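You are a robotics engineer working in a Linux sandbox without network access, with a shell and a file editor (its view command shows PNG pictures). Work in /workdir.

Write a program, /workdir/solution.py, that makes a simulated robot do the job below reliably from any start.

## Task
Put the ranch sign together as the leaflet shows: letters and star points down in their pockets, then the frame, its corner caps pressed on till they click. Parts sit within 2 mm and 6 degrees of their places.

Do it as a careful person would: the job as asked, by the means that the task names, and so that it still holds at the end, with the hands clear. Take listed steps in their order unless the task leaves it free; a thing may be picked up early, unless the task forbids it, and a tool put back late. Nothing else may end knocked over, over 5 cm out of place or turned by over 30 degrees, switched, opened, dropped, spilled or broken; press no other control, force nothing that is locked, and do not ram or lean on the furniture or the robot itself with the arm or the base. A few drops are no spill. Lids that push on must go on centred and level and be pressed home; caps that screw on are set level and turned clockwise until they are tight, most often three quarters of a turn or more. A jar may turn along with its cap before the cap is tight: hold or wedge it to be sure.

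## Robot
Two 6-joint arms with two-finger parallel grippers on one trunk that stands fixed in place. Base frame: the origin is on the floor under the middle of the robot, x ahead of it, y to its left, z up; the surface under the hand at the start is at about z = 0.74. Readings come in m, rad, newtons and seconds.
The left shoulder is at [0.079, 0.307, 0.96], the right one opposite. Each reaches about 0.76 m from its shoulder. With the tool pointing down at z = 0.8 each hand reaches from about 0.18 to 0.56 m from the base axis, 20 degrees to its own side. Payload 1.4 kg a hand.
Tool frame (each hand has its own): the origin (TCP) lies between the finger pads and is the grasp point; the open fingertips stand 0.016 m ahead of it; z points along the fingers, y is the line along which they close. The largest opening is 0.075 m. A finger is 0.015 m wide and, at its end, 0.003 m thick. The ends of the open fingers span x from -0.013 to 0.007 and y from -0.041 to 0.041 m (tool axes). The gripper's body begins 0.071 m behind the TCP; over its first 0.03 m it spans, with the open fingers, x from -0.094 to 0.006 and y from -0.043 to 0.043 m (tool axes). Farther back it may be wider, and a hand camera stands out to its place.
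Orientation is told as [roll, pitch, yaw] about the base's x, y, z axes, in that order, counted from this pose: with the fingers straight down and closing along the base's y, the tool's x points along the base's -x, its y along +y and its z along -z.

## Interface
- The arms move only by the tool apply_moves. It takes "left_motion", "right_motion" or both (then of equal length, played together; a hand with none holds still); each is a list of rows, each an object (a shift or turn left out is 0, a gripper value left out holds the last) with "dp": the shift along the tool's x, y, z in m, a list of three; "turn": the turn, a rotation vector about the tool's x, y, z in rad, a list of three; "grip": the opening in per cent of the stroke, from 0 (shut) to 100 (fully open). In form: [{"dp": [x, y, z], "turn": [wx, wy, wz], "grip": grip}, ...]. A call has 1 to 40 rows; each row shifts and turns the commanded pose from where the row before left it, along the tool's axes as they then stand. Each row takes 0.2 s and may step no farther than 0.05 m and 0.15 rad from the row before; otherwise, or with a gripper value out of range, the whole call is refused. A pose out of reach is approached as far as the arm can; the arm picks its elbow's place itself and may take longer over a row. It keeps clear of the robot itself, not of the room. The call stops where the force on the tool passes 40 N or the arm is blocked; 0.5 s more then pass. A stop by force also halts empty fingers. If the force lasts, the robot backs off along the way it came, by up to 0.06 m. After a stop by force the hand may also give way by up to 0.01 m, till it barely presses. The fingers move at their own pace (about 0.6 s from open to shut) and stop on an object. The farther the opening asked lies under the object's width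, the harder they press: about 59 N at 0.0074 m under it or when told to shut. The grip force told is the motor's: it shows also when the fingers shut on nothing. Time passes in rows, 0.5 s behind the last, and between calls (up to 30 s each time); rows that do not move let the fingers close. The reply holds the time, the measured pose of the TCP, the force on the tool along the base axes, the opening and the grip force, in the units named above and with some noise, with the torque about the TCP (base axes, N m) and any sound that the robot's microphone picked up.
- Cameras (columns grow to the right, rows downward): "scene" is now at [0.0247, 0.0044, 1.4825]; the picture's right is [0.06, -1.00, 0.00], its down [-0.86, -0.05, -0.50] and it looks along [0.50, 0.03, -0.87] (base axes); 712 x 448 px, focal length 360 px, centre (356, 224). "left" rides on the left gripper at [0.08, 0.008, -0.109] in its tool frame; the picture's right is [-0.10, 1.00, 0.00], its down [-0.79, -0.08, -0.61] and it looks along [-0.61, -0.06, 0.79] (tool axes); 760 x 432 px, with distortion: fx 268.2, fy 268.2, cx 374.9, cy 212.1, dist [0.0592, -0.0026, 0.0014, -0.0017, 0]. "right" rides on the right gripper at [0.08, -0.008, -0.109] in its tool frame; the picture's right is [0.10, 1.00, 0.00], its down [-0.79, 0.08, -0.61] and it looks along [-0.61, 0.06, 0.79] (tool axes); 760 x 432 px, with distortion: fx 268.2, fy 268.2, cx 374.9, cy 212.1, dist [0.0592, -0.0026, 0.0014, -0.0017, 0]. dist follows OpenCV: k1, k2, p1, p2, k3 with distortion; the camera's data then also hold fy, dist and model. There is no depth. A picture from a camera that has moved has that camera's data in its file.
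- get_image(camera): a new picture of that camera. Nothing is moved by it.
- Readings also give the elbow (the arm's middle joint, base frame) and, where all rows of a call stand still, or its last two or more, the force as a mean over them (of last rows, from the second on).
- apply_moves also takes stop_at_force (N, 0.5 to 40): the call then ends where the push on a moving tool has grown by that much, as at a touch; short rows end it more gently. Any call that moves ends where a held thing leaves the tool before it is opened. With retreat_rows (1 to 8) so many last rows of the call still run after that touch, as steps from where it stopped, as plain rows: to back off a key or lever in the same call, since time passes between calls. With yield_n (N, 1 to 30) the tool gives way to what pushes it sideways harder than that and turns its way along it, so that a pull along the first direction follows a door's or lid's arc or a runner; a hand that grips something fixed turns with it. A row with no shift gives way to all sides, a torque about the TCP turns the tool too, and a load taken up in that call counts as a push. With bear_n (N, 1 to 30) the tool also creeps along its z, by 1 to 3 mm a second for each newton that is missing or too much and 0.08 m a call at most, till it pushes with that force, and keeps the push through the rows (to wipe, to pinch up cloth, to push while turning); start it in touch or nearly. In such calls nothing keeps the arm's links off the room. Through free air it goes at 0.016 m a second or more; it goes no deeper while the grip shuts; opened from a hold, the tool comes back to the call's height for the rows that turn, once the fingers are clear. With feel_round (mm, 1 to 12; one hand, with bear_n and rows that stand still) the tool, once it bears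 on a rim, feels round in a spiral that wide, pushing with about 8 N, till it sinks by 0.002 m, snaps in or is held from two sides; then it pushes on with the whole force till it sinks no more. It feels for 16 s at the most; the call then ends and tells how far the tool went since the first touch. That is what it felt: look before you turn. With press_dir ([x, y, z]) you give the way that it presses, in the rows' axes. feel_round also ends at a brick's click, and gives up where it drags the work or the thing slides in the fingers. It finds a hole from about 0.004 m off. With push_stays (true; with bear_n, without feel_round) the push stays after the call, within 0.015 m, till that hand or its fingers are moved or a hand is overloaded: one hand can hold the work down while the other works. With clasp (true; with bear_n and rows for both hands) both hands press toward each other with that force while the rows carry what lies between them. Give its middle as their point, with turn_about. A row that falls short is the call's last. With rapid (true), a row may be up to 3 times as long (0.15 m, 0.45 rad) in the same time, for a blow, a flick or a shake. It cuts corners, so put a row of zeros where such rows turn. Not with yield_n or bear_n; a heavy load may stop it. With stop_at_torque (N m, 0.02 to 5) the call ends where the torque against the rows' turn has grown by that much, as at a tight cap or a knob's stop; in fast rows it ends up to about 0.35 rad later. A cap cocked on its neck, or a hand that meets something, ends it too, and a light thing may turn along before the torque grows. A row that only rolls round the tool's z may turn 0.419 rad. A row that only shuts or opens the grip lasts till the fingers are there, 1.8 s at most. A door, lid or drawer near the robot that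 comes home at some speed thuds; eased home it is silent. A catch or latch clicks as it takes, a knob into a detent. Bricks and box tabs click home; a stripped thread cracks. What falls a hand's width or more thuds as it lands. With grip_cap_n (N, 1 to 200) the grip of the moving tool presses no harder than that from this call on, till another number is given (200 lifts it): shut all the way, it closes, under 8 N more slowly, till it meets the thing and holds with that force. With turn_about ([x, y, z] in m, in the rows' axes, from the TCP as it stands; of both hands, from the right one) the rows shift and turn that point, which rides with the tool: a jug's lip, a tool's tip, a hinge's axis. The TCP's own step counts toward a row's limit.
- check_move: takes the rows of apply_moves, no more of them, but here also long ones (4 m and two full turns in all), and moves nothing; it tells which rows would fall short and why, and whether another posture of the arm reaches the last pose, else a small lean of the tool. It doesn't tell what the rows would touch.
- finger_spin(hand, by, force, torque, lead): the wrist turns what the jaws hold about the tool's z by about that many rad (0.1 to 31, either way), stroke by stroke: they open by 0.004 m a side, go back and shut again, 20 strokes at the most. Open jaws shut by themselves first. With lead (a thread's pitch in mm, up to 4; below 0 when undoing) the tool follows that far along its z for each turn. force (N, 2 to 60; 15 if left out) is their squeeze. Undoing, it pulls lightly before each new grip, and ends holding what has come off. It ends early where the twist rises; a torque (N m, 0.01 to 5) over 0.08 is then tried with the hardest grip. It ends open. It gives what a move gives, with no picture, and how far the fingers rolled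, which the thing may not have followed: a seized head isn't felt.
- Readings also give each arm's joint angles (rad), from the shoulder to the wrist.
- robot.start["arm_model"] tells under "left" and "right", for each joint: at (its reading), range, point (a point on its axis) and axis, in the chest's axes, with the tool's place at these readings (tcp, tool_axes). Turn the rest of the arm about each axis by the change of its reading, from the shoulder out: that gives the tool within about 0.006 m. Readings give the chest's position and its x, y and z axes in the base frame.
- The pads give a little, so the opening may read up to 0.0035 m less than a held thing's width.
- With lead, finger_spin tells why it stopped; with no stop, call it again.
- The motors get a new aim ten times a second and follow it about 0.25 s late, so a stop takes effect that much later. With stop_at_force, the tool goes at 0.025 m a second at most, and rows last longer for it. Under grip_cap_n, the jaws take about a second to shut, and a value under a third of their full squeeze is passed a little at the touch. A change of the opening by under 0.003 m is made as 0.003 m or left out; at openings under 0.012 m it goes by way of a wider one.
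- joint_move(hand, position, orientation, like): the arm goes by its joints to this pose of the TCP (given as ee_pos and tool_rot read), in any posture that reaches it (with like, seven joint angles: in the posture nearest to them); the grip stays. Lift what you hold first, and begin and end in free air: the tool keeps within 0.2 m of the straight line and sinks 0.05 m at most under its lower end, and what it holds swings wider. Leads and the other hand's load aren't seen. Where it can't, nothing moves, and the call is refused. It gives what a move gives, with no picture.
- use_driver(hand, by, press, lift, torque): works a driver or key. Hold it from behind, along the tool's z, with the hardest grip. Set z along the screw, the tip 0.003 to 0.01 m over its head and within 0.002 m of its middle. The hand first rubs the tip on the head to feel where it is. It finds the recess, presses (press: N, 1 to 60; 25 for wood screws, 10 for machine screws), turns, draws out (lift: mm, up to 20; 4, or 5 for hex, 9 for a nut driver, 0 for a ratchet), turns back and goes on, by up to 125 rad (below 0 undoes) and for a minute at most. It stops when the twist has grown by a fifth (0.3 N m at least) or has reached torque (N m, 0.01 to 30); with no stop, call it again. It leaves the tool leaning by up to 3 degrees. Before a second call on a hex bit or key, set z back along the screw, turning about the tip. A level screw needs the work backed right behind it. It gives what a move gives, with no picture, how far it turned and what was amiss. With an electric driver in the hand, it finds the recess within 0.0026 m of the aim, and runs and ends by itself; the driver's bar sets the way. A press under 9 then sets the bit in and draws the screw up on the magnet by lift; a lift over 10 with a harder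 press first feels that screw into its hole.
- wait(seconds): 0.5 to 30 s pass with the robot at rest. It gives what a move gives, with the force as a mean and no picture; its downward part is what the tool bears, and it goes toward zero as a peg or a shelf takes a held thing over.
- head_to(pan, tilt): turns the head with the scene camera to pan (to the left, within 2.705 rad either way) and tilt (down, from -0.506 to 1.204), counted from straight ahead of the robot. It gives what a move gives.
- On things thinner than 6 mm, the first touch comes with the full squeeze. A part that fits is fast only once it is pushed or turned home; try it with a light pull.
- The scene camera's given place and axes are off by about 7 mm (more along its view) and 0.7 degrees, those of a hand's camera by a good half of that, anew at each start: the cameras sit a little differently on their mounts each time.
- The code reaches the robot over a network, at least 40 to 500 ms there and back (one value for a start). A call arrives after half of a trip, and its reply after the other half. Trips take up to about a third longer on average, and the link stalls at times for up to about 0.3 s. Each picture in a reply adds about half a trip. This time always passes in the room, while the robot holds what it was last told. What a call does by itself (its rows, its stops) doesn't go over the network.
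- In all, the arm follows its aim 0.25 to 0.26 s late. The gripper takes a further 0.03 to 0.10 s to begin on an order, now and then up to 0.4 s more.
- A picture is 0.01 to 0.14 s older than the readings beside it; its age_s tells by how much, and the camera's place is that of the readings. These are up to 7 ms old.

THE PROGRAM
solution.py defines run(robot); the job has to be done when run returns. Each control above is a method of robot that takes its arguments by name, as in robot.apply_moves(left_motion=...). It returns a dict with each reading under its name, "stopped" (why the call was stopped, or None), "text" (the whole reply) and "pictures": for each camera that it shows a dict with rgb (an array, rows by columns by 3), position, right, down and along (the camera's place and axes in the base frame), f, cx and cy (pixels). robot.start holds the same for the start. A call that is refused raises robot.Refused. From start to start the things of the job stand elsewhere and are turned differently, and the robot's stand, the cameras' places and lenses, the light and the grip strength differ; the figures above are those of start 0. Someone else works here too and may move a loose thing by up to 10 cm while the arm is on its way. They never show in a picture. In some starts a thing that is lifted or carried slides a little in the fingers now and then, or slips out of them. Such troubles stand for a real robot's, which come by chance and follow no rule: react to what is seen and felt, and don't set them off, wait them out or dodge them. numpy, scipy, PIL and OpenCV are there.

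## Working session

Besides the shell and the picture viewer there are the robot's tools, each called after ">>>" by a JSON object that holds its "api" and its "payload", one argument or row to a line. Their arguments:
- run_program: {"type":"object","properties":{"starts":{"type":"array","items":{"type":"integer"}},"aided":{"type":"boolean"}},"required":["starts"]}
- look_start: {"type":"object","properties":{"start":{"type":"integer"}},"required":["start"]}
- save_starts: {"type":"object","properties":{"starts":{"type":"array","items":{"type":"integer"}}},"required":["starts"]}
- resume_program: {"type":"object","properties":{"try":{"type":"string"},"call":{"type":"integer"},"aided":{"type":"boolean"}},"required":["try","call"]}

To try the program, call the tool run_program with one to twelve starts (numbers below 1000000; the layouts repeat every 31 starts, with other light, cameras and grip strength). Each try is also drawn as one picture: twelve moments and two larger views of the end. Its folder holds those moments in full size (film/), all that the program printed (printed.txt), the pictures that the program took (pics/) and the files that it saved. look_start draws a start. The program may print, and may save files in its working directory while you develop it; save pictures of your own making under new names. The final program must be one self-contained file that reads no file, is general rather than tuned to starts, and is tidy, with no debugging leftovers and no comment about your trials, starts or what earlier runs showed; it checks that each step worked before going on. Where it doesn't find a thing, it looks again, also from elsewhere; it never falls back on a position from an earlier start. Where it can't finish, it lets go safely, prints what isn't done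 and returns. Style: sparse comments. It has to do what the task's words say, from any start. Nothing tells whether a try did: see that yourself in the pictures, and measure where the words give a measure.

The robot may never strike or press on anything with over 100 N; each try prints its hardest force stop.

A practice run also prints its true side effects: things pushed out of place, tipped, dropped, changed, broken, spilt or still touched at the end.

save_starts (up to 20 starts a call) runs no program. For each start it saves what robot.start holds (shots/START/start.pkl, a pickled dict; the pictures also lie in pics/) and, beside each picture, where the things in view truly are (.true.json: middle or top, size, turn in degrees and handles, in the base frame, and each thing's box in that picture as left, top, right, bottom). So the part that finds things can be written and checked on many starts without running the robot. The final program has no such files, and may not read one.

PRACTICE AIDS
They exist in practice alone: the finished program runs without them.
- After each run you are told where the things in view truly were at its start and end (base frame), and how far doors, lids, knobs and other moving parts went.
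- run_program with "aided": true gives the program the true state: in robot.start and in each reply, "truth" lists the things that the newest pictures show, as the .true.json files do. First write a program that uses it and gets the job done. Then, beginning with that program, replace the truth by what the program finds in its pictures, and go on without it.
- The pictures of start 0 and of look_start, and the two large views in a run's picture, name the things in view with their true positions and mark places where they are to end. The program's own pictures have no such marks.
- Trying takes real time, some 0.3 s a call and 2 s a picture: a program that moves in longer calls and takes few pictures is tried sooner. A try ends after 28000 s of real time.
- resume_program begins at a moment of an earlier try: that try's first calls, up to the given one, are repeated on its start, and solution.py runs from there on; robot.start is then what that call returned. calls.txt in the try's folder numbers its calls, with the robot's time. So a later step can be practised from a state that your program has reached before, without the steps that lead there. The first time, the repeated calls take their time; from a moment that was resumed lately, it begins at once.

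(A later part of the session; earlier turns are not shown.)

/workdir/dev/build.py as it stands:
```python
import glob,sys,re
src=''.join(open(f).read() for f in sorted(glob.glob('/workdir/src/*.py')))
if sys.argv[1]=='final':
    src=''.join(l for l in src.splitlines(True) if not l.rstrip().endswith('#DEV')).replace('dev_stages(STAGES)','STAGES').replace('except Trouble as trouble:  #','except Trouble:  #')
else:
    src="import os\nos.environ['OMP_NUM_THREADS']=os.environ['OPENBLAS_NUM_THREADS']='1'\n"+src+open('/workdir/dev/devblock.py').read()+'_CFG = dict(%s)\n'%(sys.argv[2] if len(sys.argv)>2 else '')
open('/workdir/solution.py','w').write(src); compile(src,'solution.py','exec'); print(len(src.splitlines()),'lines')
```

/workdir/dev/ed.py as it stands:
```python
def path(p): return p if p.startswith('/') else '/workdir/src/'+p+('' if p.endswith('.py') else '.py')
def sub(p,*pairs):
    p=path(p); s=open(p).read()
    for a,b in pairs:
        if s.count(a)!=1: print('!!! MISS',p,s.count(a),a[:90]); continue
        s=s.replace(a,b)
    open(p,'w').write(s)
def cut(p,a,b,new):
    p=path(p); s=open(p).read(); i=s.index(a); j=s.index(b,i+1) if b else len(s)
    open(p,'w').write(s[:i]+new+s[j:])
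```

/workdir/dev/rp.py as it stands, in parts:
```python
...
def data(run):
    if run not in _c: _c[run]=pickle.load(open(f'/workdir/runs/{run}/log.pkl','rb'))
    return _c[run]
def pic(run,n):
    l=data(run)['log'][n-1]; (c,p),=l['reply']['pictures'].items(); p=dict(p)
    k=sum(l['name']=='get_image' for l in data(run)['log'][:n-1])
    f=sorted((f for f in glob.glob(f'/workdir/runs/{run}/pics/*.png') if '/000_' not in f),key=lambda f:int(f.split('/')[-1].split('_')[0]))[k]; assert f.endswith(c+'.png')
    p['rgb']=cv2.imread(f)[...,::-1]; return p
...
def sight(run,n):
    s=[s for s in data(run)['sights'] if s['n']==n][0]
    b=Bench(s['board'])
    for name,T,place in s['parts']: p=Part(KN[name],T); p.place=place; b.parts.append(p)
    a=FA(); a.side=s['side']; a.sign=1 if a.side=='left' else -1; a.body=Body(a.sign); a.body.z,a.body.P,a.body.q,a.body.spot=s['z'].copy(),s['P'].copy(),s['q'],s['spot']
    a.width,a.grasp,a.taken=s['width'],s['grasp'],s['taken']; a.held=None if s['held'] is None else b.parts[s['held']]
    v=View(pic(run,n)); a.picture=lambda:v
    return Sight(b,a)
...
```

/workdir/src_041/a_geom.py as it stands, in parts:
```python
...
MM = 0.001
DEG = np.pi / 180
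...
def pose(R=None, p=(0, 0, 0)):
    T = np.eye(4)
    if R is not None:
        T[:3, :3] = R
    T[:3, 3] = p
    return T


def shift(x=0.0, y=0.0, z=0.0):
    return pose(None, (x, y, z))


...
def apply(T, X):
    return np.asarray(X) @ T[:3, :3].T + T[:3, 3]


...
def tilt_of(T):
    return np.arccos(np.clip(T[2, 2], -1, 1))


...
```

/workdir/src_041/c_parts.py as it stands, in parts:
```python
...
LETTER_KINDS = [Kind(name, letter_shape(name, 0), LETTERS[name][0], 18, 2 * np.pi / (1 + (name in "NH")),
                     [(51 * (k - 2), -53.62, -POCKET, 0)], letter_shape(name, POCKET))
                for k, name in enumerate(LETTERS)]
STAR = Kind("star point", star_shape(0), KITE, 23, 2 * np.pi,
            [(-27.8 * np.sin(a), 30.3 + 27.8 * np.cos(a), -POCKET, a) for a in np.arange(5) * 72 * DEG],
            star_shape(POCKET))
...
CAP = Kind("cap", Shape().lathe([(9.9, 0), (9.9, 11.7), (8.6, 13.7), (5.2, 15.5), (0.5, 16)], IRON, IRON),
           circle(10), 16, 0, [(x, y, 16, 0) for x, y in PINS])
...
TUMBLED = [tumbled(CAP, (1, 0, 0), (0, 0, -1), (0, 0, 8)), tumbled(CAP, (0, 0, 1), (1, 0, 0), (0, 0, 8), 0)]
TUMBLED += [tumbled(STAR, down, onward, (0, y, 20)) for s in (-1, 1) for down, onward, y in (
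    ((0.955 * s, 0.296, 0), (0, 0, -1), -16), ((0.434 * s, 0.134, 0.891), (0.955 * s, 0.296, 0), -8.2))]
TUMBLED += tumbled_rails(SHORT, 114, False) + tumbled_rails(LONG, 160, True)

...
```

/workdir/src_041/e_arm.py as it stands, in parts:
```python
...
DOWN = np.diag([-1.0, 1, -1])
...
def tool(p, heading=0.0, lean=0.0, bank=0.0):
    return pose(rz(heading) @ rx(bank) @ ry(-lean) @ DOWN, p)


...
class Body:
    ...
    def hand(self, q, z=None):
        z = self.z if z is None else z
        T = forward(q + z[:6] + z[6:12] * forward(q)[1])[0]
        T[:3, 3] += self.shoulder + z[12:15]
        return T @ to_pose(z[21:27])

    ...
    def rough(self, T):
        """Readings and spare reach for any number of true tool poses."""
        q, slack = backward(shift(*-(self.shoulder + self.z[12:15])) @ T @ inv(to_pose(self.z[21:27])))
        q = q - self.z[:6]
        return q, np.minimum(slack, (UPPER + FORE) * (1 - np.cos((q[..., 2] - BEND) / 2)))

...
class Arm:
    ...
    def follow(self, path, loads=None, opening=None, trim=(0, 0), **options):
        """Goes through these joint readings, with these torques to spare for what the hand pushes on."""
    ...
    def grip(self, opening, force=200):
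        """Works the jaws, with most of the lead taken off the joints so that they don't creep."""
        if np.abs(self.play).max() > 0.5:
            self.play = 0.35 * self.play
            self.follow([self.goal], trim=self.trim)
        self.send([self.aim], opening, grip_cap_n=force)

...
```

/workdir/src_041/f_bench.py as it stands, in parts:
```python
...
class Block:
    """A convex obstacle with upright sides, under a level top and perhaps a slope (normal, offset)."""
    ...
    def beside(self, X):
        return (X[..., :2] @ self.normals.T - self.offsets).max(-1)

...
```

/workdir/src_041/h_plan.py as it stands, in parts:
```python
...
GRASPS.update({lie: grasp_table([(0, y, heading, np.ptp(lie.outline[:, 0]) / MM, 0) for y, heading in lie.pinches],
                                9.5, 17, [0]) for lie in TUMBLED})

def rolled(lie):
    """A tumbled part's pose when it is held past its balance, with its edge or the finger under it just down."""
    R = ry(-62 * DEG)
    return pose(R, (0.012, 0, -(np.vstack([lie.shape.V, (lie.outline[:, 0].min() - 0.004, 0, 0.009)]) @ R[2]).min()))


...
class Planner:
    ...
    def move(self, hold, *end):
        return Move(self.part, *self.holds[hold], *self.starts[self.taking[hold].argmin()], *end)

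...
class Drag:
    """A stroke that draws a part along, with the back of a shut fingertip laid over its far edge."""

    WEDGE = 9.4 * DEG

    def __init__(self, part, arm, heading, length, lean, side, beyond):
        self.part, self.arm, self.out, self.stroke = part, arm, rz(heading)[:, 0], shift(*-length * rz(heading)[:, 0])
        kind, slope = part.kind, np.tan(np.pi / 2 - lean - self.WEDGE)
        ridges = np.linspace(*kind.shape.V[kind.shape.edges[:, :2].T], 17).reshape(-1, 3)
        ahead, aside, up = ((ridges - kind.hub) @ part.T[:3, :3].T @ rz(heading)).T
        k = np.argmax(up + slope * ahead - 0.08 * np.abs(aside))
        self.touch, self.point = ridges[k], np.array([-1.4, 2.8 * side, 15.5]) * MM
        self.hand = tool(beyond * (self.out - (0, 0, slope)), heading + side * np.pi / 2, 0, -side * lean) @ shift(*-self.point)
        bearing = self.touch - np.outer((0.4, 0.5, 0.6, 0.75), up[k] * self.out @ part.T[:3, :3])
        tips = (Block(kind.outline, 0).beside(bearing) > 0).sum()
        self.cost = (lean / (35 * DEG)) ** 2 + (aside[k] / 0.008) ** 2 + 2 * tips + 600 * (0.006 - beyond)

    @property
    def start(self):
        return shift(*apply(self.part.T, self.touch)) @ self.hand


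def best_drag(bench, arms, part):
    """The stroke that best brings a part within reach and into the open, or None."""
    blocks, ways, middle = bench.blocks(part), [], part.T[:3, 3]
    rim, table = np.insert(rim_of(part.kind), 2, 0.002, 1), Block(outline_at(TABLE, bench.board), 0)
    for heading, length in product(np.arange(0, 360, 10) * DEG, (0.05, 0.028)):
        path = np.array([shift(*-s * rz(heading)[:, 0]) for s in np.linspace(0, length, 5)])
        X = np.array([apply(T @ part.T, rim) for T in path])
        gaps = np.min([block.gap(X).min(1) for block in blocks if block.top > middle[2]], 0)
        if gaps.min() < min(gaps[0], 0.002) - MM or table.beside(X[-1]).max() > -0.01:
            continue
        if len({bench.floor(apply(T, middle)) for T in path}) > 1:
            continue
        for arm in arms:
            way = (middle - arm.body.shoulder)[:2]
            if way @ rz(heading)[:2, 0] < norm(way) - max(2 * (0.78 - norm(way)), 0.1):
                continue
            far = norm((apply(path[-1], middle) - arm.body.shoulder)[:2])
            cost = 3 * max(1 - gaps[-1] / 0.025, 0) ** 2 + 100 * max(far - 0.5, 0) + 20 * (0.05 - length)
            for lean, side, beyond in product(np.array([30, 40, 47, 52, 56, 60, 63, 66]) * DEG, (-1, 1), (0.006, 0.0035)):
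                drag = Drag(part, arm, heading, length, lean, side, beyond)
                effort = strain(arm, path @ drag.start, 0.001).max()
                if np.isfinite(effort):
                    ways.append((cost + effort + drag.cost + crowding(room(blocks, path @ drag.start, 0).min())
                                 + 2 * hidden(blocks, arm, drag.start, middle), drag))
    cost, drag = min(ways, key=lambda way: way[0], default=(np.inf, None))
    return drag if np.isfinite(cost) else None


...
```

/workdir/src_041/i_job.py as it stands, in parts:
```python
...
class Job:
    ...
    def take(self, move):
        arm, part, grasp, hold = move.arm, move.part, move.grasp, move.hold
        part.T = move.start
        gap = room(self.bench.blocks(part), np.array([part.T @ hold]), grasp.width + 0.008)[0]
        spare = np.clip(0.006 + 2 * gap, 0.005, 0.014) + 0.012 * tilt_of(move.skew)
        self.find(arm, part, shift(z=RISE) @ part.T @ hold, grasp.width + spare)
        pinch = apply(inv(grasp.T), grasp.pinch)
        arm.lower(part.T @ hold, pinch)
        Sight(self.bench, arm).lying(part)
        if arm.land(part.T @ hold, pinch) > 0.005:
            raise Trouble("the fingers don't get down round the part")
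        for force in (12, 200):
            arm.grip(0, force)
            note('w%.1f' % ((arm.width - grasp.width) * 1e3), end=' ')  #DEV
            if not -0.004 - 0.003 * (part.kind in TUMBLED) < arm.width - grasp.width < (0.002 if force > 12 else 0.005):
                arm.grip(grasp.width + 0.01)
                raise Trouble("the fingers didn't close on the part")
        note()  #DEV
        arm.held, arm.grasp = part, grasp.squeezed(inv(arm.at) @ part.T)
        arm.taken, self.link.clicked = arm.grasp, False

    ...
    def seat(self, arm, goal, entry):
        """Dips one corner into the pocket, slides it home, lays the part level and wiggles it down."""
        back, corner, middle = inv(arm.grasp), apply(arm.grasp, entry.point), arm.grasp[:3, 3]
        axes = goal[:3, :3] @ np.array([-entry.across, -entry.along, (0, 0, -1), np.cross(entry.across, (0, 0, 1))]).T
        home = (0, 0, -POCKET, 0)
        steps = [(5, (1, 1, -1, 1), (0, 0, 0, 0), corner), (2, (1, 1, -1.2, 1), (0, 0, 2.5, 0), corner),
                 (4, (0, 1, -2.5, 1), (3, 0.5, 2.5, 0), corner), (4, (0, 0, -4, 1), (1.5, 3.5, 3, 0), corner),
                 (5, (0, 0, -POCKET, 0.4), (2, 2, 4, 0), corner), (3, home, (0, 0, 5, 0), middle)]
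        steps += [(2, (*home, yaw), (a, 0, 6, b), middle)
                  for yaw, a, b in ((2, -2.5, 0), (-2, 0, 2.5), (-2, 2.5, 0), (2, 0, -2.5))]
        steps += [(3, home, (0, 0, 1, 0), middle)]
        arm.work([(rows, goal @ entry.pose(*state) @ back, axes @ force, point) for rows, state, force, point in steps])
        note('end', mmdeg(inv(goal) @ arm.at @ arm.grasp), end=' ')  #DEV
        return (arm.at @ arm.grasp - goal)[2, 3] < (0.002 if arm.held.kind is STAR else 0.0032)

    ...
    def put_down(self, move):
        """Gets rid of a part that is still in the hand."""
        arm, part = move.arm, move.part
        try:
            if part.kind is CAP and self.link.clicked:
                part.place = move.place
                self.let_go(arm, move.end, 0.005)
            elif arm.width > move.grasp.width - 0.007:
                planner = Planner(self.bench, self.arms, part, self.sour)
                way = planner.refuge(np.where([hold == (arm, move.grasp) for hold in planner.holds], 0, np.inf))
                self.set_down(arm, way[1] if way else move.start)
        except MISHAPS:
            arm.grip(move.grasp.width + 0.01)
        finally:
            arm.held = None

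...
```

```bash
cd /workdir/runs; sed -n 1,58p ../src/c_parts.py; grep -H -E "star point .* to None .* r \[\(([0-9.]+), [3-6]\)" 0*/out.txt | sed -E -e 's/\/out.txt:[0-9]+ star point//' -e 's/to None.* r \[\(([0-9.]+), ([3-6])\).*(miss \[[^]]*\]) w/lie \2 \3 w/' | grep " w" | cut -c1-130
```

```text
# ---------------------------------------------------------------- the kit (mm; x right and y up on the sign)

TABLE_Z, FACE_Z = 0.74, 0.7575
POCKET, PIN_TOP = 4.4, 24.5
PINS = box(149, 103)
LETTERS = {
    "R": ([(-20, -26), (-9, -26), (-9, -6), (-2, -6), (7.5, -26), (20, -26), (10, -4.2), (18, 2), (18, 19),
           (11, 26), (-20, 26)], [[(-9, 4.6), (7.2, 4.6), (7.2, 15.8), (-9, 15.8)]]),
    "A": ([(-21, -26), (-9.7, -26), (-7, -16), (7, -16), (9.7, -26), (21, -26), (7, 26), (-7, 26)],
          [[(-4.7, -6.4), (4.7, -6.4), (0.8, 9), (-0.8, 9)]]),
    "N": ([(-20, -26), (-9, -26), (-9, 2), (-7, 2), (8, -26), (20, -26), (20, 26), (9, 26), (9, -2), (7, -2),
           (-8, 26), (-20, 26)], []),
    "C": ([(-20, -18), (-12, -26), (12, -26), (20, -18), (20, -8), (9, -8), (9, -15), (-9, -15), (-9, 15),
           (9, 15), (9, 8), (20, 8), (20, 18), (12, 26), (-12, 26), (-20, 18)], []),
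    "H": ([(-20, -26), (-9, -26), (-9, -5.5), (9, -5.5), (9, -26), (20, -26), (20, 26), (9, 26), (9, 5.5),
           (-9, 5.5), (-9, 26), (-20, 26)], []),
}
KITE = np.array([(0, -23.25), (10.85, -8.1), (1.05, 23.5), (-1.05, 23.5), (-10.85, -8.1)])
KITE_POCKET = np.array([(0, -23.6), (11.13, -8.05), (0, 27.1), (-11.13, -8.05)])
WOOD, WOOD_SIDE, BORE, IRON = (235, 175, 100), (130, 85, 40), (70, 40, 20), (50, 48, 46)


def grown(outline, by):
    P = np.array(outline, float)
    n = (np.roll(P, -1, 0) - P)[:, ::-1] * (1, -1)
    n /= np.linalg.norm(n, axis=1, keepdims=True)
    m = np.roll(n, 1, 0)
    return P + by * (n + m) / (1 + (n * m).sum(1, keepdims=True))


def letter_shape(name, foot):
    return Shape().prism(LETTERS[name][0], foot, 18, (235, 220, 185), (125, 95, 55), 0, LETTERS[name][1])


def star_shape(foot):
    s = Shape()
    low, high, apex = s.ring(KITE, foot), s.ring(KITE, 17.5), s.ring([(0, -8.2)], 22.8)[0]
    s.band(low, high, (120, 30, 25), 0)
    for k in range(len(KITE)):
        s.face([[high[k - 1], high[k], apex]], (190, 55, 45), 1)
    return s


def rail_shape(half, lap_on_top):
    s, holes = Shape(), [circle(4.4, x) for x in (11 - half, half - 11)]
    for z, layer in ((0, 0), (8, 2)):
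        if (z > 0) == lap_on_top:
            s.prism(box(half, 11), z, z + 8, WOOD, WOOD_SIDE, layer, holes, None, BORE)
        else:
            s.prism(box(half - 22.3, 11), z, z + 8, WOOD, WOOD_SIDE, layer)
    return s


class Kind:
    """A sort of part. Its frame lies in the middle of its underside; period is its symmetry about z."""

020_start48 right lean 35 lie 5 miss [-1.7 0.4 -1.5] w-1.0 w-1.7 
020_start48 right lean 0 lie 5 miss [ 0.2 -0.7 -0.4] w-0.5 w-1.2 
033_start134 left lean 10 lie 3 miss [-0.9 1. -1.3] w-1.5 w-2.5 
033_start134 right lean 10 lie 3 miss [ 1.3 0.1 -0.9] w-1.7 w-2.8 
033_start139 left lean 35 lie 5 miss [ 0. -0.4 0.9] w-3.9 STOP stopped in row 1 (left hand): the held thing left the tool; the com
042_start234 right lean 0 lie 5 miss [-0.3 -1.3 -0.1] w-1.6 w-2.4 
042_start237 left lean 0 lie 4 miss [ 1.2 -0.2 -0.9] w-6.5 w-7.3 
042_start237 left lean 0 lie 6 miss [-0.5 0.3 1.1] w-6.1 w-6.9 
042_start237 right lean 0 lie 6 miss [-1. 0.5 0.1] w-6.5 w-6.9 
042_start237 right lean 0 lie 5 miss [-0.2 1. 1.7] w-1.3 STOP stopped in row 1 (right hand): the held thing left the tool; the com
042_start237 right lean 10 lie 5 miss [-1.6 0.1 0.6] w-2.5 STOP stopped in row 1 (right hand): the held thing left the tool; the c
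042_start237 right lean 20 lie 5 miss [-0. 1.7 1.2] w-3.3 STOP stopped in row 1 (right hand): the held thing left the tool; the co
042_start237 right lean 0 lie 5 miss [-0.8 1.6 -0.3] w-1.3 w-3.3 
042_start237 right lean 0 lie 5 miss [-1.4 1.1 -0.1] w-0.6 w-1.7 
```

```bash
cd /workdir/dev; cat > e14a.py <<'E'
from ed import *
sub('c_parts',("""    ((0.955 * s, 0.296, 0), (0, 0, -1), -16), ((0.434 * s, 0.134, 0.891), (0.955 * s, 0.296, 0), -8.2))]
""","""    ((0.955 * s, 0.296, 0), (0, 0, -1), -9), ((0.434 * s, 0.134, 0.891), (0.955 * s, 0.296, 0), -8.2),
    ((0.813 * s, -0.582, 0), (0, 0, -1), -6))]
"""))
sub('h_plan',("9.5, 17, [0]) for lie in TUMBLED","7, 17, [0]) for lie in TUMBLED"),
("- 0.004, 0, 0.009)]) @ R[2]","- 0.004, 0, 0.007)]) @ R[2]"),
('''    """A stroke that draws a part along, with the back of a shut fingertip laid over its far edge."""
''','''    """A stroke that draws a part along, with the back of a shut fingertip laid over its far edge.

    A flat finger meets a ridge first; the part then rocks till that edge bears.
    """
'''),
("""        k = np.argmax(up + slope * ahead - 0.08 * np.abs(aside))
        self.touch, self.point = ridges[k], np.array([-1.4, 2.8 * side, 15.5]) * MM
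        self.hand = tool(beyond * (self.out - (0, 0, slope)), heading + side * np.pi / 2, 0, -side * lean) @ shift(*-self.point)
        bearing = self.touch - np.outer((0.4, 0.5, 0.6, 0.75), up[k] * self.out @ part.T[:3, :3])
        tips = (Block(kind.outline, 0).beside(bearing) > 0).sum()
        self.cost = (lean / (35 * DEG)) ** 2 + (aside[k] / 0.008) ** 2 + 2 * tips + 600 * (0.006 - beyond)
""","""        k = np.argmax(up + slope * ahead - 0.08 * np.abs(aside))
        edge = np.argmax(up + max(slope, 0.7) * ahead - 0.08 * np.abs(aside) - (np.abs(aside - aside[k]) > 0.004))
        tip = max(ahead[edge] - ahead[k] + beyond, 0.0035) * (self.out - (0, 0, slope))
        self.touch, self.point = ridges[k], np.array([-1.4, 2.8 * side, 15.5]) * MM
        self.hand = tool(tip, heading + side * np.pi / 2, 0, -side * lean) @ shift(*-self.point)
        bearing = ridges[edge] - np.outer((0.4, 0.5, 0.6, 0.75), up[edge] * self.out @ part.T[:3, :3])
        tips = (Block(kind.outline, 0).beside(bearing) > 0).sum()
        self.cost = (lean / (35 * DEG)) ** 2 + (aside[k] / 0.008) ** 2 + 2 * tips + 600 * (0.006 - beyond)
"""),
("""            for lean, side, beyond in product(np.array([30, 40, 47, 52, 56, 60, 63, 66]) * DEG, (-1, 1), (0.006, 0.0035)):
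                drag = Drag(part, arm, heading, length, lean, side, beyond)
""","""            for lean, side, beyond in product((30, 40, 47, 52, 56, 60, 63, 66), (-1, 1), (6, 3.5, -15)):
                drag = Drag(part, arm, heading, length, lean * DEG, side, beyond * MM)
"""))
sub('e_arm',("            self.follow([self.goal], trim=self.trim)\n","            self.follow([self.goal], [self.load], trim=self.trim)\n"))
sub('i_job',("if not -0.004 - 0.003 * (part.kind in TUMBLED) <","if not -0.004 - 0.005 * (part.kind in TUMBLED) <"),
("elif arm.width > move.grasp.width - 0.007:","elif arm.width > move.grasp.width - 0.009:"),
("steps += [(3, home, (0, 0, 1, 0), middle)]","steps += [(3, home, (0, 0, 2, 0), middle)]"))
E
PYTHONPATH=. python e14a.py; cat > z6.py <<'E'
from rp import *
import pickle
def old(run,n):
    s=[s for s in data(run)['sights'] if s['n']==n][0]
    s['parts']=[(k,T,p) for k,T,p in s['parts'] if k<9]
    return sight(run,n)
for run,n,kind in (('042_start236',204,STAR),('042_start234',236,STAR),('042_start235',466,CAP),('042_start235',104,LETTER_KINDS[4]),('042_start231',205,STAR)):
    S=old(run,n); b,a=S.bench,S.arm
    v=pic(run,3) if False else None
    part=min((p for p in b.parts if p.kind is kind and p.place is None),key=lambda p:-p.T[0,3])
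    t=time.time(); d=best_drag(b,[a],part)
    tip=apply(d.start,d.point)
    print(run,part.T[:2,3],'lean',round(tilt_of(d.hand@pose(DOWN))/DEG),'heading',round(np.arctan2(d.out[1],d.out[0])/DEG),'touch',d.touch*1e3,'tip beyond %.1f'%((tip-apply(part.T,d.touch))@d.out*1e3),'cost %.1f'%d.cost,'slack',a.body.rough(d.start)[1].round(4),'%.1fs'%(time.time()-t))
for k,l in enumerate(TUMBLED): print(k+1,l.name,l.height,np.ptp(l.outline,axis=0),l.pinches)
E
python z6.py
```

```text
042_start236 [ 0.784  -0.1809] lean 66 heading -10 touch [ 0.  -8.2 22.8] tip beyond 15.6 cost 4.1 slack 0.0075 0.3s
042_start234 [0.7265 0.0014] lean 63 heading 50 touch [-0.1969 -2.2562 21.8062] tip beyond 14.5 cost 3.2 slack 0.0174 0.3s
042_start235 [ 0.7349 -0.073 ] lean 60 heading 10 touch [ 5.0568  0.9039 15.5   ] tip beyond 9.4 cost 2.9 slack 0.0196 0.5s
042_start235 [ 0.735  -0.1737] lean 60 heading 20 touch [-20. -26.  18.] tip beyond 6.0 cost 3.1 slack 0.0205 0.5s
042_start231 [ 0.6458 -0.2603] lean 30 heading -10 touch [10.85 -8.1  17.5 ] tip beyond 6.0 cost 0.9 slack 0.0523 1.0s
1 cap 0.0198 [0.016  0.0198] [(np.float64(0.0), 90), (np.float64(0.0), 270)]
2 cap 0.016 [0.0198 0.0198] [(np.float64(0.0), 90), (np.float64(0.0), 270)]
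3 star point 0.020727220870124262 [0.0228 0.045 ] [(np.float64(8.87136755342034), 90), (np.float64(8.87136755342034), 270)]
4 star point 0.02500788685534707 [0.0264 0.045 ] [(np.float64(8.100990639283461), 90), (np.float64(8.100990639283461), 270)]
5 star point 0.028070209107847473 [0.0228 0.0386] [(np.float64(5.2859864612062255), 90), (np.float64(5.2859864612062255), 270)]
6 star point 0.020727220870124262 [0.0228 0.045 ] [(np.float64(-8.87136755342034), 90), (np.float64(-8.87136755342034), 270)]
7 star point 0.02500788685534707 [0.0264 0.045 ] [(np.float64(-8.100990639283461), 90), (np.float64(-8.100990639283461), 270)]
8 star point 0.028070209107847473 [0.0228 0.0386] [(np.float64(-5.2859864612062255), 90), (np.float64(-5.2859864612062255), 270)]
9 short rail 0.022 [0.016 0.228] [(-64, 90), (64, 270)]
10 short rail 0.016 [0.022 0.228] [(-64, 90), (64, 270)]
11 long rail 0.022 [0.016 0.32 ] [(-110, 90), (110, 270)]
12 long rail 0.016 [0.022 0.32 ] [(-110, 90), (110, 270)]
```

```bash
cd /workdir/dev; python build.py dev "stages=[1],far=1,until=260"
```

```text
2353 lines
```

>>> {"api": "run_program", "payload": {
  "starts": [236,267,298,234,265,255]
}}

```text
start 236: the program ran to its end; ended at 275 s after 121 calls; force stops 0; side effects: none; picture: runs/043_start236/film.png
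truly, at the start (base frame, m): wooden r letter middle [0.59, -0.415, 0.749], turned 103.0 degrees; wooden a letter middle [0.32, 0.049, 0.749], turned -20.0 degrees; wooden n letter middle [0.702, -0.354, 0.749], turned -173.0 degrees; wooden c letter middle [0.36, -0.239, 0.749], turned 168.0 degrees; wooden h letter middle [0.363, -0.323, 0.749], turned 145.0 degrees; star point middle [0.367, -0.422, 0.751], turned 29.0 degrees; star point middle [0.468, -0.246, 0.751], turned 94.0 degrees; star point middle [0.487, -0.526, 0.751], turned -82.0 degrees; star point middle [0.784, -0.192, 0.751], turned 7.0 degrees; star point middle [0.664, -0.483, 0.751], turned -84.0 degrees; short frame rail middle [0.422, 0.257, 0.748], turned -12.0 degrees; long frame rail middle [0.527, 0.361, 0.748], turned 0.0 degrees; short frame rail middle [0.6, 0.48, 0.748], turned -175.0 degrees; long frame rail middle [0.451, 0.409, 0.748], turned -1.0 degrees; corner cap middle [0.551, -0.234, 0.748], turned -173.0 degrees; corner cap middle [0.744, -0.286, 0.748], turned 175.0 degrees
truly, at the end (base frame, m): wooden r letter middle [0.59, -0.415, 0.749], turned 103.0 degrees; wooden a letter middle [0.32, 0.049, 0.749], turned -20.0 degrees; wooden n letter middle [0.702, -0.354, 0.749], turned -173.0 degrees; wooden c letter middle [0.36, -0.239, 0.749], turned 168.0 degrees; wooden h letter middle [0.363, -0.323, 0.749], turned 145.0 degrees; star point middle [0.367, -0.422, 0.751], turned 29.0 degrees; star point middle [0.468, -0.246, 0.751], turned 94.0 degrees; star point middle [0.487, -0.526, 0.751], turned -82.0 degrees; star point middle [0.397, 0.232, 0.748], turned -40.0 degrees; star point middle [0.664, -0.483, 0.751], turned -84.0 degrees; short frame rail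 middle [0.422, 0.257, 0.748], turned -12.0 degrees; long frame rail middle [0.527, 0.361, 0.748], turned 0.0 degrees; short frame rail middle [0.6, 0.48, 0.748], turned -175.0 degrees; long frame rail middle [0.451, 0.409, 0.748], turned -1.0 degrees; corner cap middle [0.551, -0.234, 0.748], turned -173.0 degrees; corner cap middle [0.744, -0.286, 0.748], turned 175.0 degrees
CRASH

start 267: the program ran to its end; ended at 225 s after 111 calls; force stops 0; side effects: none; picture: runs/043_start267/film.png
truly, at the start (base frame, m): wooden r letter middle [0.59, -0.415, 0.749], turned 103.0 degrees; wooden a letter middle [0.32, 0.049, 0.749], turned -20.0 degrees; wooden n letter middle [0.702, -0.354, 0.749], turned -173.0 degrees; wooden c letter middle [0.36, -0.239, 0.749], turned 168.0 degrees; wooden h letter middle [0.363, -0.323, 0.749], turned 145.0 degrees; star point middle [0.367, -0.422, 0.751], turned 29.0 degrees; star point middle [0.468, -0.246, 0.751], turned 94.0 degrees; star point middle [0.487, -0.526, 0.751], turned -82.0 degrees; star point middle [0.784, -0.192, 0.751], turned 7.0 degrees; star point middle [0.664, -0.483, 0.751], turned -84.0 degrees; short frame rail middle [0.422, 0.257, 0.748], turned -12.0 degrees; long frame rail middle [0.527, 0.361, 0.748], turned 0.0 degrees; short frame rail middle [0.6, 0.48, 0.748], turned -175.0 degrees; long frame rail middle [0.451, 0.409, 0.748], turned -1.0 degrees; corner cap middle [0.551, -0.234, 0.748], turned -173.0 degrees; corner cap middle [0.744, -0.286, 0.748], turned 175.0 degrees
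truly, at the end (base frame, m): wooden r letter middle [0.59, -0.415, 0.749], turned 103.0 degrees; wooden a letter middle [0.32, 0.049, 0.749], turned -20.0 degrees; wooden n letter middle [0.702, -0.354, 0.749], turned -173.0 degrees; wooden c letter middle [0.36, -0.239, 0.749], turned 168.0 degrees; wooden h letter middle [0.363, -0.323, 0.749], turned 145.0 degrees; star point middle [0.367, -0.422, 0.751], turned 29.0 degrees; star point middle [0.468, -0.246, 0.751], turned 94.0 degrees; star point middle [0.487, -0.526, 0.751], turned -82.0 degrees; star point middle [0.492, -0.017, 0.764], turned 126.0 degrees; star point middle [0.664, -0.483, 0.751], turned -84.0 degrees; short frame rail middle [0.422, 0.257, 0.748], turned -12.0 degrees; long frame rail middle [0.527, 0.361, 0.748], turned 0.0 degrees; short frame rail middle [0.6, 0.48, 0.748], turned -175.0 degrees; long frame rail middle [0.451, 0.409, 0.748], turned -1.0 degrees; corner cap middle [0.551, -0.234, 0.748], turned -173.0 degrees; corner cap middle [0.744, -0.286, 0.748], turned 175.0 degrees

start 298: the program ran to its end; ended at 201 s after 100 calls; force stops 0; side effects: none; picture: runs/043_start298/film.png
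truly, at the start (base frame, m): wooden r letter middle [0.59, -0.415, 0.749], turned 103.0 degrees; wooden a letter middle [0.32, 0.049, 0.749], turned -20.0 degrees; wooden n letter middle [0.702, -0.354, 0.749], turned -173.0 degrees; wooden c letter middle [0.36, -0.239, 0.749], turned 168.0 degrees; wooden h letter middle [0.363, -0.323, 0.749], turned 145.0 degrees; star point middle [0.367, -0.422, 0.751], turned 29.0 degrees; star point middle [0.468, -0.246, 0.751], turned 94.0 degrees; star point middle [0.487, -0.526, 0.751], turned -82.0 degrees; star point middle [0.784, -0.192, 0.751], turned 7.0 degrees; star point middle [0.664, -0.483, 0.751], turned -84.0 degrees; short frame rail middle [0.422, 0.257, 0.748], turned -12.0 degrees; long frame rail middle [0.527, 0.361, 0.748], turned 0.0 degrees; short frame rail middle [0.6, 0.48, 0.748], turned -175.0 degrees; long frame rail middle [0.451, 0.409, 0.748], turned -1.0 degrees; corner cap middle [0.551, -0.234, 0.748], turned -173.0 degrees; corner cap middle [0.744, -0.286, 0.748], turned 175.0 degrees
truly, at the end (base frame, m): wooden r letter middle [0.59, -0.415, 0.749], turned 103.0 degrees; wooden a letter middle [0.32, 0.049, 0.749], turned -20.0 degrees; wooden n letter middle [0.702, -0.354, 0.749], turned -173.0 degrees; wooden c letter middle [0.36, -0.239, 0.749], turned 168.0 degrees; wooden h letter middle [0.363, -0.323, 0.749], turned 145.0 degrees; star point middle [0.367, -0.422, 0.751], turned 29.0 degrees; star point middle [0.468, -0.246, 0.751], turned 94.0 degrees; star point middle [0.487, -0.526, 0.751], turned -82.0 degrees; star point middle [0.491, -0.017, 0.764], turned 126.0 degrees; star point middle [0.664, -0.483, 0.751], turned -84.0 degrees; short frame rail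 middle [0.422, 0.257, 0.748], turned -12.0 degrees; long frame rail middle [0.527, 0.361, 0.748], turned 0.0 degrees; short frame rail middle [0.6, 0.48, 0.748], turned -175.0 degrees; long frame rail middle [0.451, 0.409, 0.748], turned -1.0 degrees; corner cap middle [0.551, -0.234, 0.748], turned -173.0 degrees; corner cap middle [0.744, -0.286, 0.748], turned 175.0 degrees

start 234: the program ran to its end; ended at 266 s after 130 calls; force stops 0; side effects: none; picture: runs/043_start234/film.png
truly, at the start (base frame, m): wooden r letter middle [0.413, -0.201, 0.749], turned -149.0 degrees; wooden a letter middle [0.524, -0.052, 0.749], turned -113.0 degrees; wooden n letter middle [0.314, -0.131, 0.749], turned 165.0 degrees; wooden c letter middle [0.306, 0.011, 0.749], turned 98.0 degrees; wooden h letter middle [0.565, -0.198, 0.749], turned -77.0 degrees; star point middle [0.43, -0.119, 0.751], turned 177.0 degrees; star point middle [0.381, -0.295, 0.751], turned -139.0 degrees; star point middle [0.31, -0.066, 0.751], turned -70.0 degrees; star point middle [0.376, -0.076, 0.751], turned -8.0 degrees; star point middle [0.725, 0.011, 0.751], turned -114.0 degrees; short frame rail middle [0.492, 0.476, 0.748], turned -175.0 degrees; long frame rail middle [0.555, 0.539, 0.748], turned -177.0 degrees; long frame rail middle [0.492, 0.596, 0.748], turned 3.0 degrees; corner cap middle [0.594, -0.04, 0.748], turned 39.0 degrees; corner cap middle [0.562, -0.309, 0.748], turned 82.0 degrees; corner cap middle [0.443, -0.322, 0.748], turned -40.0 degrees
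truly, at the end (base frame, m): wooden r letter middle [0.413, -0.201, 0.749], turned -149.0 degrees; wooden a letter middle [0.524, -0.052, 0.749], turned -113.0 degrees; wooden n letter middle [0.314, -0.131, 0.749], turned 165.0 degrees; wooden c letter middle [0.306, 0.011, 0.749], turned 98.0 degrees; wooden h letter middle [0.565, -0.198, 0.749], turned -77.0 degrees; star point middle [0.43, -0.119, 0.751], turned 177.0 degrees; star point middle [0.381, -0.295, 0.751], turned -139.0 degrees; star point middle [0.31, -0.066, 0.751], turned -70.0 degrees; star point middle [0.376, -0.076, 0.751], turned -8.0 degrees; star point middle [0.492, 0.217, 0.764], turned 53.0 degrees; short frame rail middle [0.492, 0.476, 0.748], turned -175.0 degrees; long frame rail middle [0.555, 0.539, 0.748], turned -177.0 degrees; short frame rail middle [0.464, 0.704, 0.748], turned 24.0 degrees; long frame rail middle [0.492, 0.596, 0.748], turned 3.0 degrees; corner cap middle [0.593, -0.04, 0.748], turned 39.0 degrees; corner cap middle [0.562, -0.309, 0.748], turned 82.0 degrees

start 265: the program ran to its end; ended at 262 s after 108 calls; force stops 0; side effects: none; picture: runs/043_start265/film.png
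truly, at the start (base frame, m): wooden r letter middle [0.413, -0.201, 0.749], turned -149.0 degrees; wooden a letter middle [0.524, -0.052, 0.749], turned -113.0 degrees; wooden n letter middle [0.314, -0.131, 0.749], turned 165.0 degrees; wooden c letter middle [0.306, 0.011, 0.749], turned 98.0 degrees; wooden h letter middle [0.565, -0.198, 0.749], turned -77.0 degrees; star point middle [0.43, -0.118, 0.751], turned 177.0 degrees; star point middle [0.381, -0.295, 0.751], turned -139.0 degrees; star point middle [0.311, -0.066, 0.751], turned -70.0 degrees; star point middle [0.376, -0.076, 0.751], turned -8.0 degrees; star point middle [0.725, 0.011, 0.751], turned -114.0 degrees; short frame rail middle [0.491, 0.476, 0.748], turned -175.0 degrees; long frame rail middle [0.555, 0.54, 0.748], turned -177.0 degrees; long frame rail middle [0.492, 0.596, 0.748], turned 3.0 degrees; corner cap middle [0.594, -0.039, 0.748], turned 39.0 degrees; corner cap middle [0.562, -0.308, 0.748], turned 82.0 degrees; corner cap middle [0.443, -0.322, 0.748], turned -40.0 degrees
truly, at the end (base frame, m): wooden r letter middle [0.413, -0.201, 0.749], turned -149.0 degrees; wooden a letter middle [0.525, -0.057, 0.749], turned -134.0 degrees; wooden n letter middle [0.314, -0.131, 0.749], turned 165.0 degrees; wooden c letter middle [0.306, 0.011, 0.749], turned 98.0 degrees; wooden h letter middle [0.565, -0.198, 0.749], turned -77.0 degrees; star point middle [0.43, -0.118, 0.751], turned 177.0 degrees; star point middle [0.381, -0.295, 0.751], turned -139.0 degrees; star point middle [0.311, -0.066, 0.751], turned -70.0 degrees; star point middle [0.376, -0.076, 0.751], turned -8.0 degrees; star point middle [0.415, -0.001, 0.748], turned -146.0 degrees; short frame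 rail middle [0.491, 0.476, 0.748], turned -175.0 degrees; long frame rail middle [0.555, 0.54, 0.748], turned -177.0 degrees; short frame rail middle [0.464, 0.704, 0.748], turned 24.0 degrees; long frame rail middle [0.492, 0.596, 0.748], turned 3.0 degrees; corner cap middle [0.594, -0.039, 0.748], turned 39.0 degrees; corner cap middle [0.562, -0.308, 0.748], turned 82.0 degrees
CRASH

start 255: the program ran to its end; ended at 166 s after 91 calls; force stops 0; side effects: none; picture: runs/043_start255/film.png
truly, at the start (base frame, m): wooden r letter middle [0.413, -0.292, 0.749], turned 48.0 degrees; wooden a letter middle [0.439, -0.409, 0.749], turned 34.0 degrees; wooden n letter middle [0.361, -0.05, 0.749], turned -119.0 degrees; wooden c letter middle [0.357, 0.044, 0.749], turned -167.0 degrees; wooden h letter middle [0.688, -0.403, 0.749], turned 134.0 degrees; star point middle [0.765, -0.179, 0.751], turned -49.0 degrees; star point middle [0.617, -0.119, 0.751], turned -107.0 degrees; star point middle [0.558, -0.291, 0.751], turned -22.0 degrees; star point middle [0.482, -0.139, 0.751], turned -11.0 degrees; star point middle [0.421, -0.18, 0.751], turned -130.0 degrees; short frame rail middle [0.595, 0.332, 0.748], turned -4.0 degrees; long frame rail middle [0.582, 0.448, 0.748], turned -3.0 degrees; short frame rail middle [0.488, 0.4, 0.748], turned 1.0 degrees; long frame rail middle [0.675, 0.596, 0.748], turned -40.0 degrees; corner cap middle [0.627, -0.354, 0.748], turned -20.0 degrees; corner cap middle [0.641, -0.205, 0.748], turned 15.0 degrees
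truly, at the end (base frame, m): wooden r letter middle [0.413, -0.292, 0.749], turned 48.0 degrees; wooden a letter middle [0.439, -0.409, 0.749], turned 34.0 degrees; wooden n letter middle [0.361, -0.05, 0.749], turned -119.0 degrees; wooden c letter middle [0.357, 0.044, 0.749], turned -167.0 degrees; wooden h letter middle [0.688, -0.403, 0.749], turned 134.0 degrees; star point middle [0.573, 0.127, 0.764], turned -18.0 degrees; star point middle [0.617, -0.119, 0.751], turned -107.0 degrees; star point middle [0.558, -0.291, 0.751], turned -22.0 degrees; star point middle [0.482, -0.139, 0.751], turned -11.0 degrees; star point middle [0.421, -0.18, 0.751], turned -130.0 degrees; short frame rail middle [0.595, 0.332, 0.748], turned -4.0 degrees; long frame rail middle [0.582, 0.448, 0.748], turned -3.0 degrees; short frame rail middle [0.488, 0.4, 0.748], turned 1.0 degrees; long frame rail middle [0.675, 0.596, 0.748], turned -40.0 degrees; corner cap middle [0.627, -0.354, 0.748], turned -20.0 degrees; corner cap middle [0.641, -0.205, 0.748], turned 15.0 degrees
```

```bash
cd /workdir/runs; for s in 236 267 298 234 265 255; do echo == $s; grep -v -E "^(#[0-9]+ )?look|^  File|^    |^Traceback" 043_start$s/out.txt | sed -E -e 's/#[0-9]+ //g' -e 's/b0\.[0-9]*\/[0-9]* (d[0-9.]+ )?//g' -e 's/p[01]\.[0-9]*\/[0-9]* \[[^]]*\] //g' -e 's/over \[[^]]*\] //g' | cut -c1-200; done
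```

```text
== 236
5 DRAG star point right 66 [ 0.784 -0.183] [ 0. -8.2 22.8] calibrated right 4
(via 21 0 ) on [-0.603 1.168 -2.434] off [-42.13 -31.961 -0.7 ]
44 EXAMINE star point [ 0.742 -0.195] r [(0.83, 6), (0.82, 6), (0.63, 3), (0.62, 3)] is 6 
50 DRAG star point right 52 [ 0.747 -0.192] [ 6.1 -4.8 20.727] on [-0.861 -0.411 -2.377] off [-47.81 -15.971 -1.357]
77 EXAMINE star point [ 0.696 -0.211] r [(0.87, 6), (0.87, 6), (0.59, 3), (0.59, 3)] is 6 
82 DRAG star point right 40 [ 0.701 -0.209] [ 6.1 -22.483 14.849] on [-2.776 -0.323 -5.895] off [-52.851 9.502 -4.173]
110 EXAMINE star point [ 0.645 -0.197] r [(0.86, 6), (0.86, 6), (0.85, 6), (0.73, 3)] is 6 
116 DRAG star point right 40 [ 0.65 -0.194] [ 6.1 -4.8 20.727] on [-0.679 -1.438 -1.851] off [-46.512 -18.087 -1.07 ]
142 EXAMINE star point [ 0.601 -0.217] r [(0.82, 6), (0.8, 6), (0.79, 6), (0.5, 3)] is 6 
148 star point right lean 28 to None r [(0.84, 3), (0.84, 3), (0.83, 3), (0.53, 6)] OTHER LIE
155 star point right lean 35 to None r [(0.85, 3), (0.85, 3), (0.67, 6), (0.43, 3)] miss [-0.1 -0. -0.9] w-0.5 w-1.4 
down [-1.1 -0.5 -1. -0.3 0. 0.3]
(resync [13.2 -6.9 18.6 -0.3 -0.5 -0.4] )
197 EXAMINE star point [ 0.452 -0.384] r [(0.75, 6), (0.75, 6), (0.54, 3), (0.53, 3)] is 6 
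202 star point right lean 0 to None r [(0.84, 3), (0.84, 3), (0.84, 3), (0.64, 8)] OTHER LIE
209 star point right lean 0 to None r [(0.84, 3), (0.84, 3), (0.84, 3), (0.63, 8)] miss [-0.4 -0.2 -1.3] w-0.7 w-1.2 
down [-2.5 0.5 -0.3 0.1 0.3 -0.2]
254 EXAMINE star point [0.389 0.242] calibrated left 4
r [(0.65, 3), (0.62, 3), (0.59, 6), (0.43, 3)] lean 0.65 1 is 3 
KeyError: 'time is up'

real 352 cpu 53 clock 273.8
== 267
4 DRAG star point right 66 [ 0.788 -0.164] [ 0. -8.2 22.8] calibrated right 4
(via 21 0 ) on [-0.177 0.489 -3.196] off [-42.045 -30.599 0.993]
39 EXAMINE star point [ 0.764 -0.19 ] r [(0.9, 8), (0.72, 5), (0.69, 8), (0.66, 8)] is 8 
45 DRAG star point right 56 [ 0.764 -0.182] [ 6.1 -5.459 20.251] on [-0.903 0.476 -1.264] off [-49.754 0.64 0.215]
69 EXAMINE star point [ 0.717 -0.194] r [(0.75, 8), (0.73, 8), (0.66, 5), (0.61, 5)] is 8 
74 DRAG star point right 40 [ 0.719 -0.189] [ 6.1 -1.535 21.554] on [-0.22 1.595 -3.066] off [-57.591 -18.284 -15.033]
100 EXAMINE star point [ 0.671 -0.223] r [(0.82, 6), (0.82, 6), (0.55, 3), (0.53, 3)] is 6 
105 DRAG star point right 40 [ 0.674 -0.22 ] [ 6.1 -22.483 14.849] on [-2.591 0.972 -6.51 ] off [-52.651 1.233 -3.904]
130 EXAMINE star point [ 0.617 -0.214] r [(0.79, 6), (0.79, 6), (0.79, 6), (0.55, 3)] is 6 
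135 star point right lean 35 to None r [(0.85, 3), (0.84, 3), (0.84, 3), (0.55, 6)] OTHER LIE
142 star point right lean 35 to None r [(0.83, 3), (0.83, 3), (0.82, 3), (0.6, 5)] miss [ 0.4 -0.7 -0.3] w-0.8 w-1.5 
down [-1.7 -1. -1.5 -0.4 0.2 0.1]
179 EXAMINE star point [ 0.468 -0.353] r [(0.68, 0), (0.68, 0), (0.36, 6), (0.29, 0)] is 0 
183 star point right lean 28 to 3 miss [-3.6 -1.3 -0.6] miss [-4. -0.7 -1.3] miss [-2.4 0.2 -1.6] w-1.0 w-1.4 
  try 0 (resync [ 7.3 0.2 -4.1 -0.1 -0. -0.3] )
h0.34|0.39 [-1. 0.2 1.7 0.2 -0.8 0.3] end [ 1.2 -1.4 -0.4 -0.1 -0.2 0.4] HOME
s0.86/203 rise 0.1   LEFT True 
s0.62/137 rise -0.1 inspected star point 1 1

real 285 cpu 39 clock 225.2
== 298
4 DRAG star point right 66 [ 0.785 -0.192] [ 0.197 -2.256 21.806] calibrated right 4
(via 21 0 ) on [-1.061 0.24 -2.676] off [-51.676 -28.446 -20.02 ]
39 EXAMINE star point [ 0.775 -0.202] r [(0.89, 0), (0.89, 0), (0.88, 0), (0.79, 0)] is 0 
44 DRAG star point right 63 [ 0.777 -0.196] [ 0.197 -2.256 21.806] on [-0.691 -0.432 -2.398] off [-43.55 -25.325 -0.808]
67 EXAMINE star point [ 0.734 -0.222] r [(0.9, 0), (0.89, 0), (0.89, 0), (0.8, 0)] is 0 
72 DRAG star point right 47 [ 0.737 -0.22 ] [ 8.4 -0.2 17.5] on [-0.331 1.327 -1.673] off [-46.265 -16.858 -0.448]
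97 EXAMINE star point [ 0.692 -0.242] r [(0.9, 0), (0.9, 0), (0.89, 0), (0.85, 0)] is 0 
102 DRAG star point right 40 [ 0.694 -0.239] [10.85 -8.1 17.5 ] on [-0.297 -0.162 -0.822] off [-49.306 8.861 -0.063]
127 EXAMINE star point [ 0.644 -0.236] r [(0.91, 0), (0.91, 0), (0.9, 0), (0.85, 0)] is 0 
132 DRAG star point right 30 [ 0.647 -0.234] [10.85 -8.1 17.5 ] on [-0.955 -0.981 -1.37 ] off [-53.589 9.815 -4.232]
158 EXAMINE star point [ 0.587 -0.232] r [(0.75, 0), (0.75, 0), (0.74, 0), (0.38, 6)] is 0 
162 star point right lean 28 to 3 miss [-0.2 1.7 -0.2] w-0.9 w-1.4 
  try 0 h0.47|0.48 [-2.8 -0.2 3.1 -0.4 -0.9 0.6] end [ 1. -2.2 -1. -0.2 0. -0.1] HOME
s0.75/177 rise 0.2   LEFT True 
s0.66/144 rise 0.1 inspected star point 1 1

real 258 cpu 31 clock 201.1
== 234
4 DRAG star point right 66 [0.728 0.001] [ 0. -8.2 22.8] calibrated right 4
(via 21 0 ) on [-1.485 2.29 -3.026] off [-37.036 -43.746 -16.239]
39 EXAMINE star point [ 0.71 -0.021] r [(0.9, 3), (0.9, 3), (0.85, 3), (0.76, 6)] is 3 
44 DRAG star point right 56 [ 0.717 -0.015] [ 6.1 4.8 20.727] on [-0.162 -0.063 -2.451] off [-38.727 -33.565 -1.796]
69 EXAMINE star point [ 0.668 -0.051] r [(0.88, 3), (0.87, 3), (0.73, 6), (0.71, 6)] is 3 
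74 DRAG star point right 40 [ 0.674 -0.045] [ 6.1 4.8 20.727] on [-0.501 -0.648 -2.384] off [-37.528 -32.431 -0.646]
100 EXAMINE star point [ 0.626 -0.077] r [(0.82, 3), (0.82, 3), (0.71, 6), (0.71, 6)] is 3 
105 DRAG star point right 30 [ 0.632 -0.073] [ 6.1 4.8 20.727] on [0.293 0.753 0.014] off [-40.195 -31.941 -2.882]
130 EXAMINE star point [ 0.579 -0.107] r [(0.81, 3), (0.77, 3), (0.77, 3), (0.7, 6)] is 3 
135 DRAG star point right 30 [ 0.584 -0.104] [ 6.1 4.8 20.727] on [-0.218 -0.402 -1.668] off [-48.117 -26.444 -5.393]
158 EXAMINE star point [ 0.523 -0.13 ] r [(0.79, 3), (0.76, 3), (0.73, 3), (0.63, 6)] is 3 
163 star point right lean 0 to None r [(0.82, 6), (0.8, 6), (0.53, 3), (0.52, 3)] OTHER LIE
171 star point right lean 20 to None r [(0.74, 6), (0.73, 6), (0.73, 6), (0.65, 8)] miss [-0.9 -0.4 0.6] w-0.8 w-1.2 
down [-2.2 -0.4 -0.1 0.1 0.5 0.3]
212 EXAMINE star point [ 0.428 -0.069] calibrated left 4
r [(0.72, 0), (0.71, 0), (0.71, 0), (0.47, 3)] is 0 
229 star point left lean 20 to 2 miss [-1.3 -1.7 -0.9] w-0.8 w-1.6 
  try 0 h0.66|0.68 [-1.9 -0.1 1.6 0. -1.4 -1.1] end [-0.4 -1.7 -2.4 -0.3 0.5 0.3] HOME
s0.80/181 rise -0.1   LEFT True 
s0.62/115 rise 0.2 inspected star point 1 1

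real 360 cpu 48 clock 266.2
== 265
5 DRAG star point right 66 [0.724 0.027] [ 0. -8.2 22.8] calibrated right 4
(via 21 0 ) on [-1.335 0.439 -2.997] off [-30.274 -39.194 1.682]
(via 21 0 ) look [0.482 0.214] 18 2 True [('star point', 0.74, True)]
47 EXAMINE star point [ 0.712 -0.001] r [(0.87, 3), (0.87, 3), (0.78, 3), (0.67, 6)] is 3 
54 DRAG star point right 56 [0.721 0.005] [ 6.1 4.8 20.727] on [-0.502 1.99 -2.225] off [-48.198 -36.344 -18.717]
83 EXAMINE star point [ 0.702 -0.032] r [(0.68, 6), (0.59, 3), (0.5, 6), (0.5, 3)] is 6 
89 DRAG star point right 60 [ 0.705 -0.031] [-0.462 -4.8 20.727] on [ 0.481 1.339 -0.11 ] off [-41.579 -23.377 2.61 ]
118 EXAMINE star point [ 0.666 -0.05 ] r [(0.51, 6), (0.39, 7), (0.38, 3), (0.38, 3)] lean 0.55 0 is 6 
125 DRAG star point right 60 [ 0.669 -0.049] [-0.462 -4.8 20.727] on [0.08 0.269 0.864] off [-41.591 -23.632 3.019]
(via 21 0 ) look [0.482 0.214] 18 2 True [('star point', 0.79, True)]
155 EXAMINE star point [ 0.632 -0.07 ] r [(0.5, 6), (0.39, 5), (0.38, 3), (0.37, 6)] lean 0.51 1 is 6 
161 star point right lean 35 to None r [(0.5, 6), (0.45, 6), (0.37, 6), (0.23, 3)] lean 0.50 2 miss [-0.6 0.8 -0.4] w-0.6 w-1.3 
down [ 0.3 1.6 0.9 0.2 0.3 -0.4]
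205 EXAMINE star point [ 0.513 -0.1 ] r [(0.62, 6), (0.6, 6), (0.44, 3), (0.43, 3)] lean 0.62 1 is 6 
210 star point right lean 28 to None r [(0.49, 3), (0.38, 6), (0.35, 6), (0.34, 6)] lean 0.49 1 OTHER LIE
218 star point right lean 20 to None r [(0.49, 3), (0.46, 3), (0.43, 6), (0.41, 6)] lean 0.48 0 miss [ 0.4 0.9 -0.1] w-0.6 w-1.3 
down [-1.7 -0.9 -0.2 0.1 0.2 0. ]
KeyError: 'time is up'

real 332 cpu 47 clock 260.9
== 255
4 DRAG star point right 66 [ 0.758 -0.184] [ 0.263 -0.275 21.475] calibrated right 4
on [-0.003 1.157 -0.954] off [-49.133 1.137 1.093]
37 EXAMINE star point [ 0.711 -0.184] r [(0.8, 0), (0.8, 0), (0.78, 0), (0.39, 4)] is 0 
42 star point right lean 46 to None miss [-1.3 -0.2 -0.4] w-0.8 w-1.4 
h0.61|0.64 [-3. -0.1 2.5 -0.5 0.5 -0.1] down [-0.8 1.2 -0.2 0.2 -0. 0.1]
67 star point left lean -15 to 1 calibrated left 4
miss [-0.5 0.2 -0.5] w-1.1 w-1.6 
  try 0 h0.35|0.41 SLID [ -1. 0.1 3.2 2.6 -11.6 0.2]  [ 0. -0. -0. 0. 0. 0.] end [ 0. -1.5 -1.2 -0.5 0. 0.2] HOME
s0.52/75 rise 6.7 s0.23/36 rise 2.9 inspected star point 0 1
s0.21/40 rise 6.8 inspected star point 0 1
LOOSE star point 
  LEFT False 
120 EXAMINE star point [0.566 0.122] r [(0.71, 0), (0.67, 0), (0.47, 0), (0.33, 3)] is 0 
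123 star point left lean -15 to 1 miss [-4.7 0.3 -5.9] miss [ 0.7 0.9 -2.7] miss [ 0.5 -1. 2.5] w-0.3 w-0.8 
  try 0 h0.11|0.49 SLID [ -1.8 1. 1.7 3.1 10.5 -10.4]  [ 0. -0. -0. 0. 0. 0.] end [ 3.4 2.1 -1.9 0.4 -1.5 0.3] HOME
s0.71/137 rise 0.7   LEFT True 
s0.83/158 rise -0.1 inspected star point 1 1

real 211 cpu 17 clock 165.5
```

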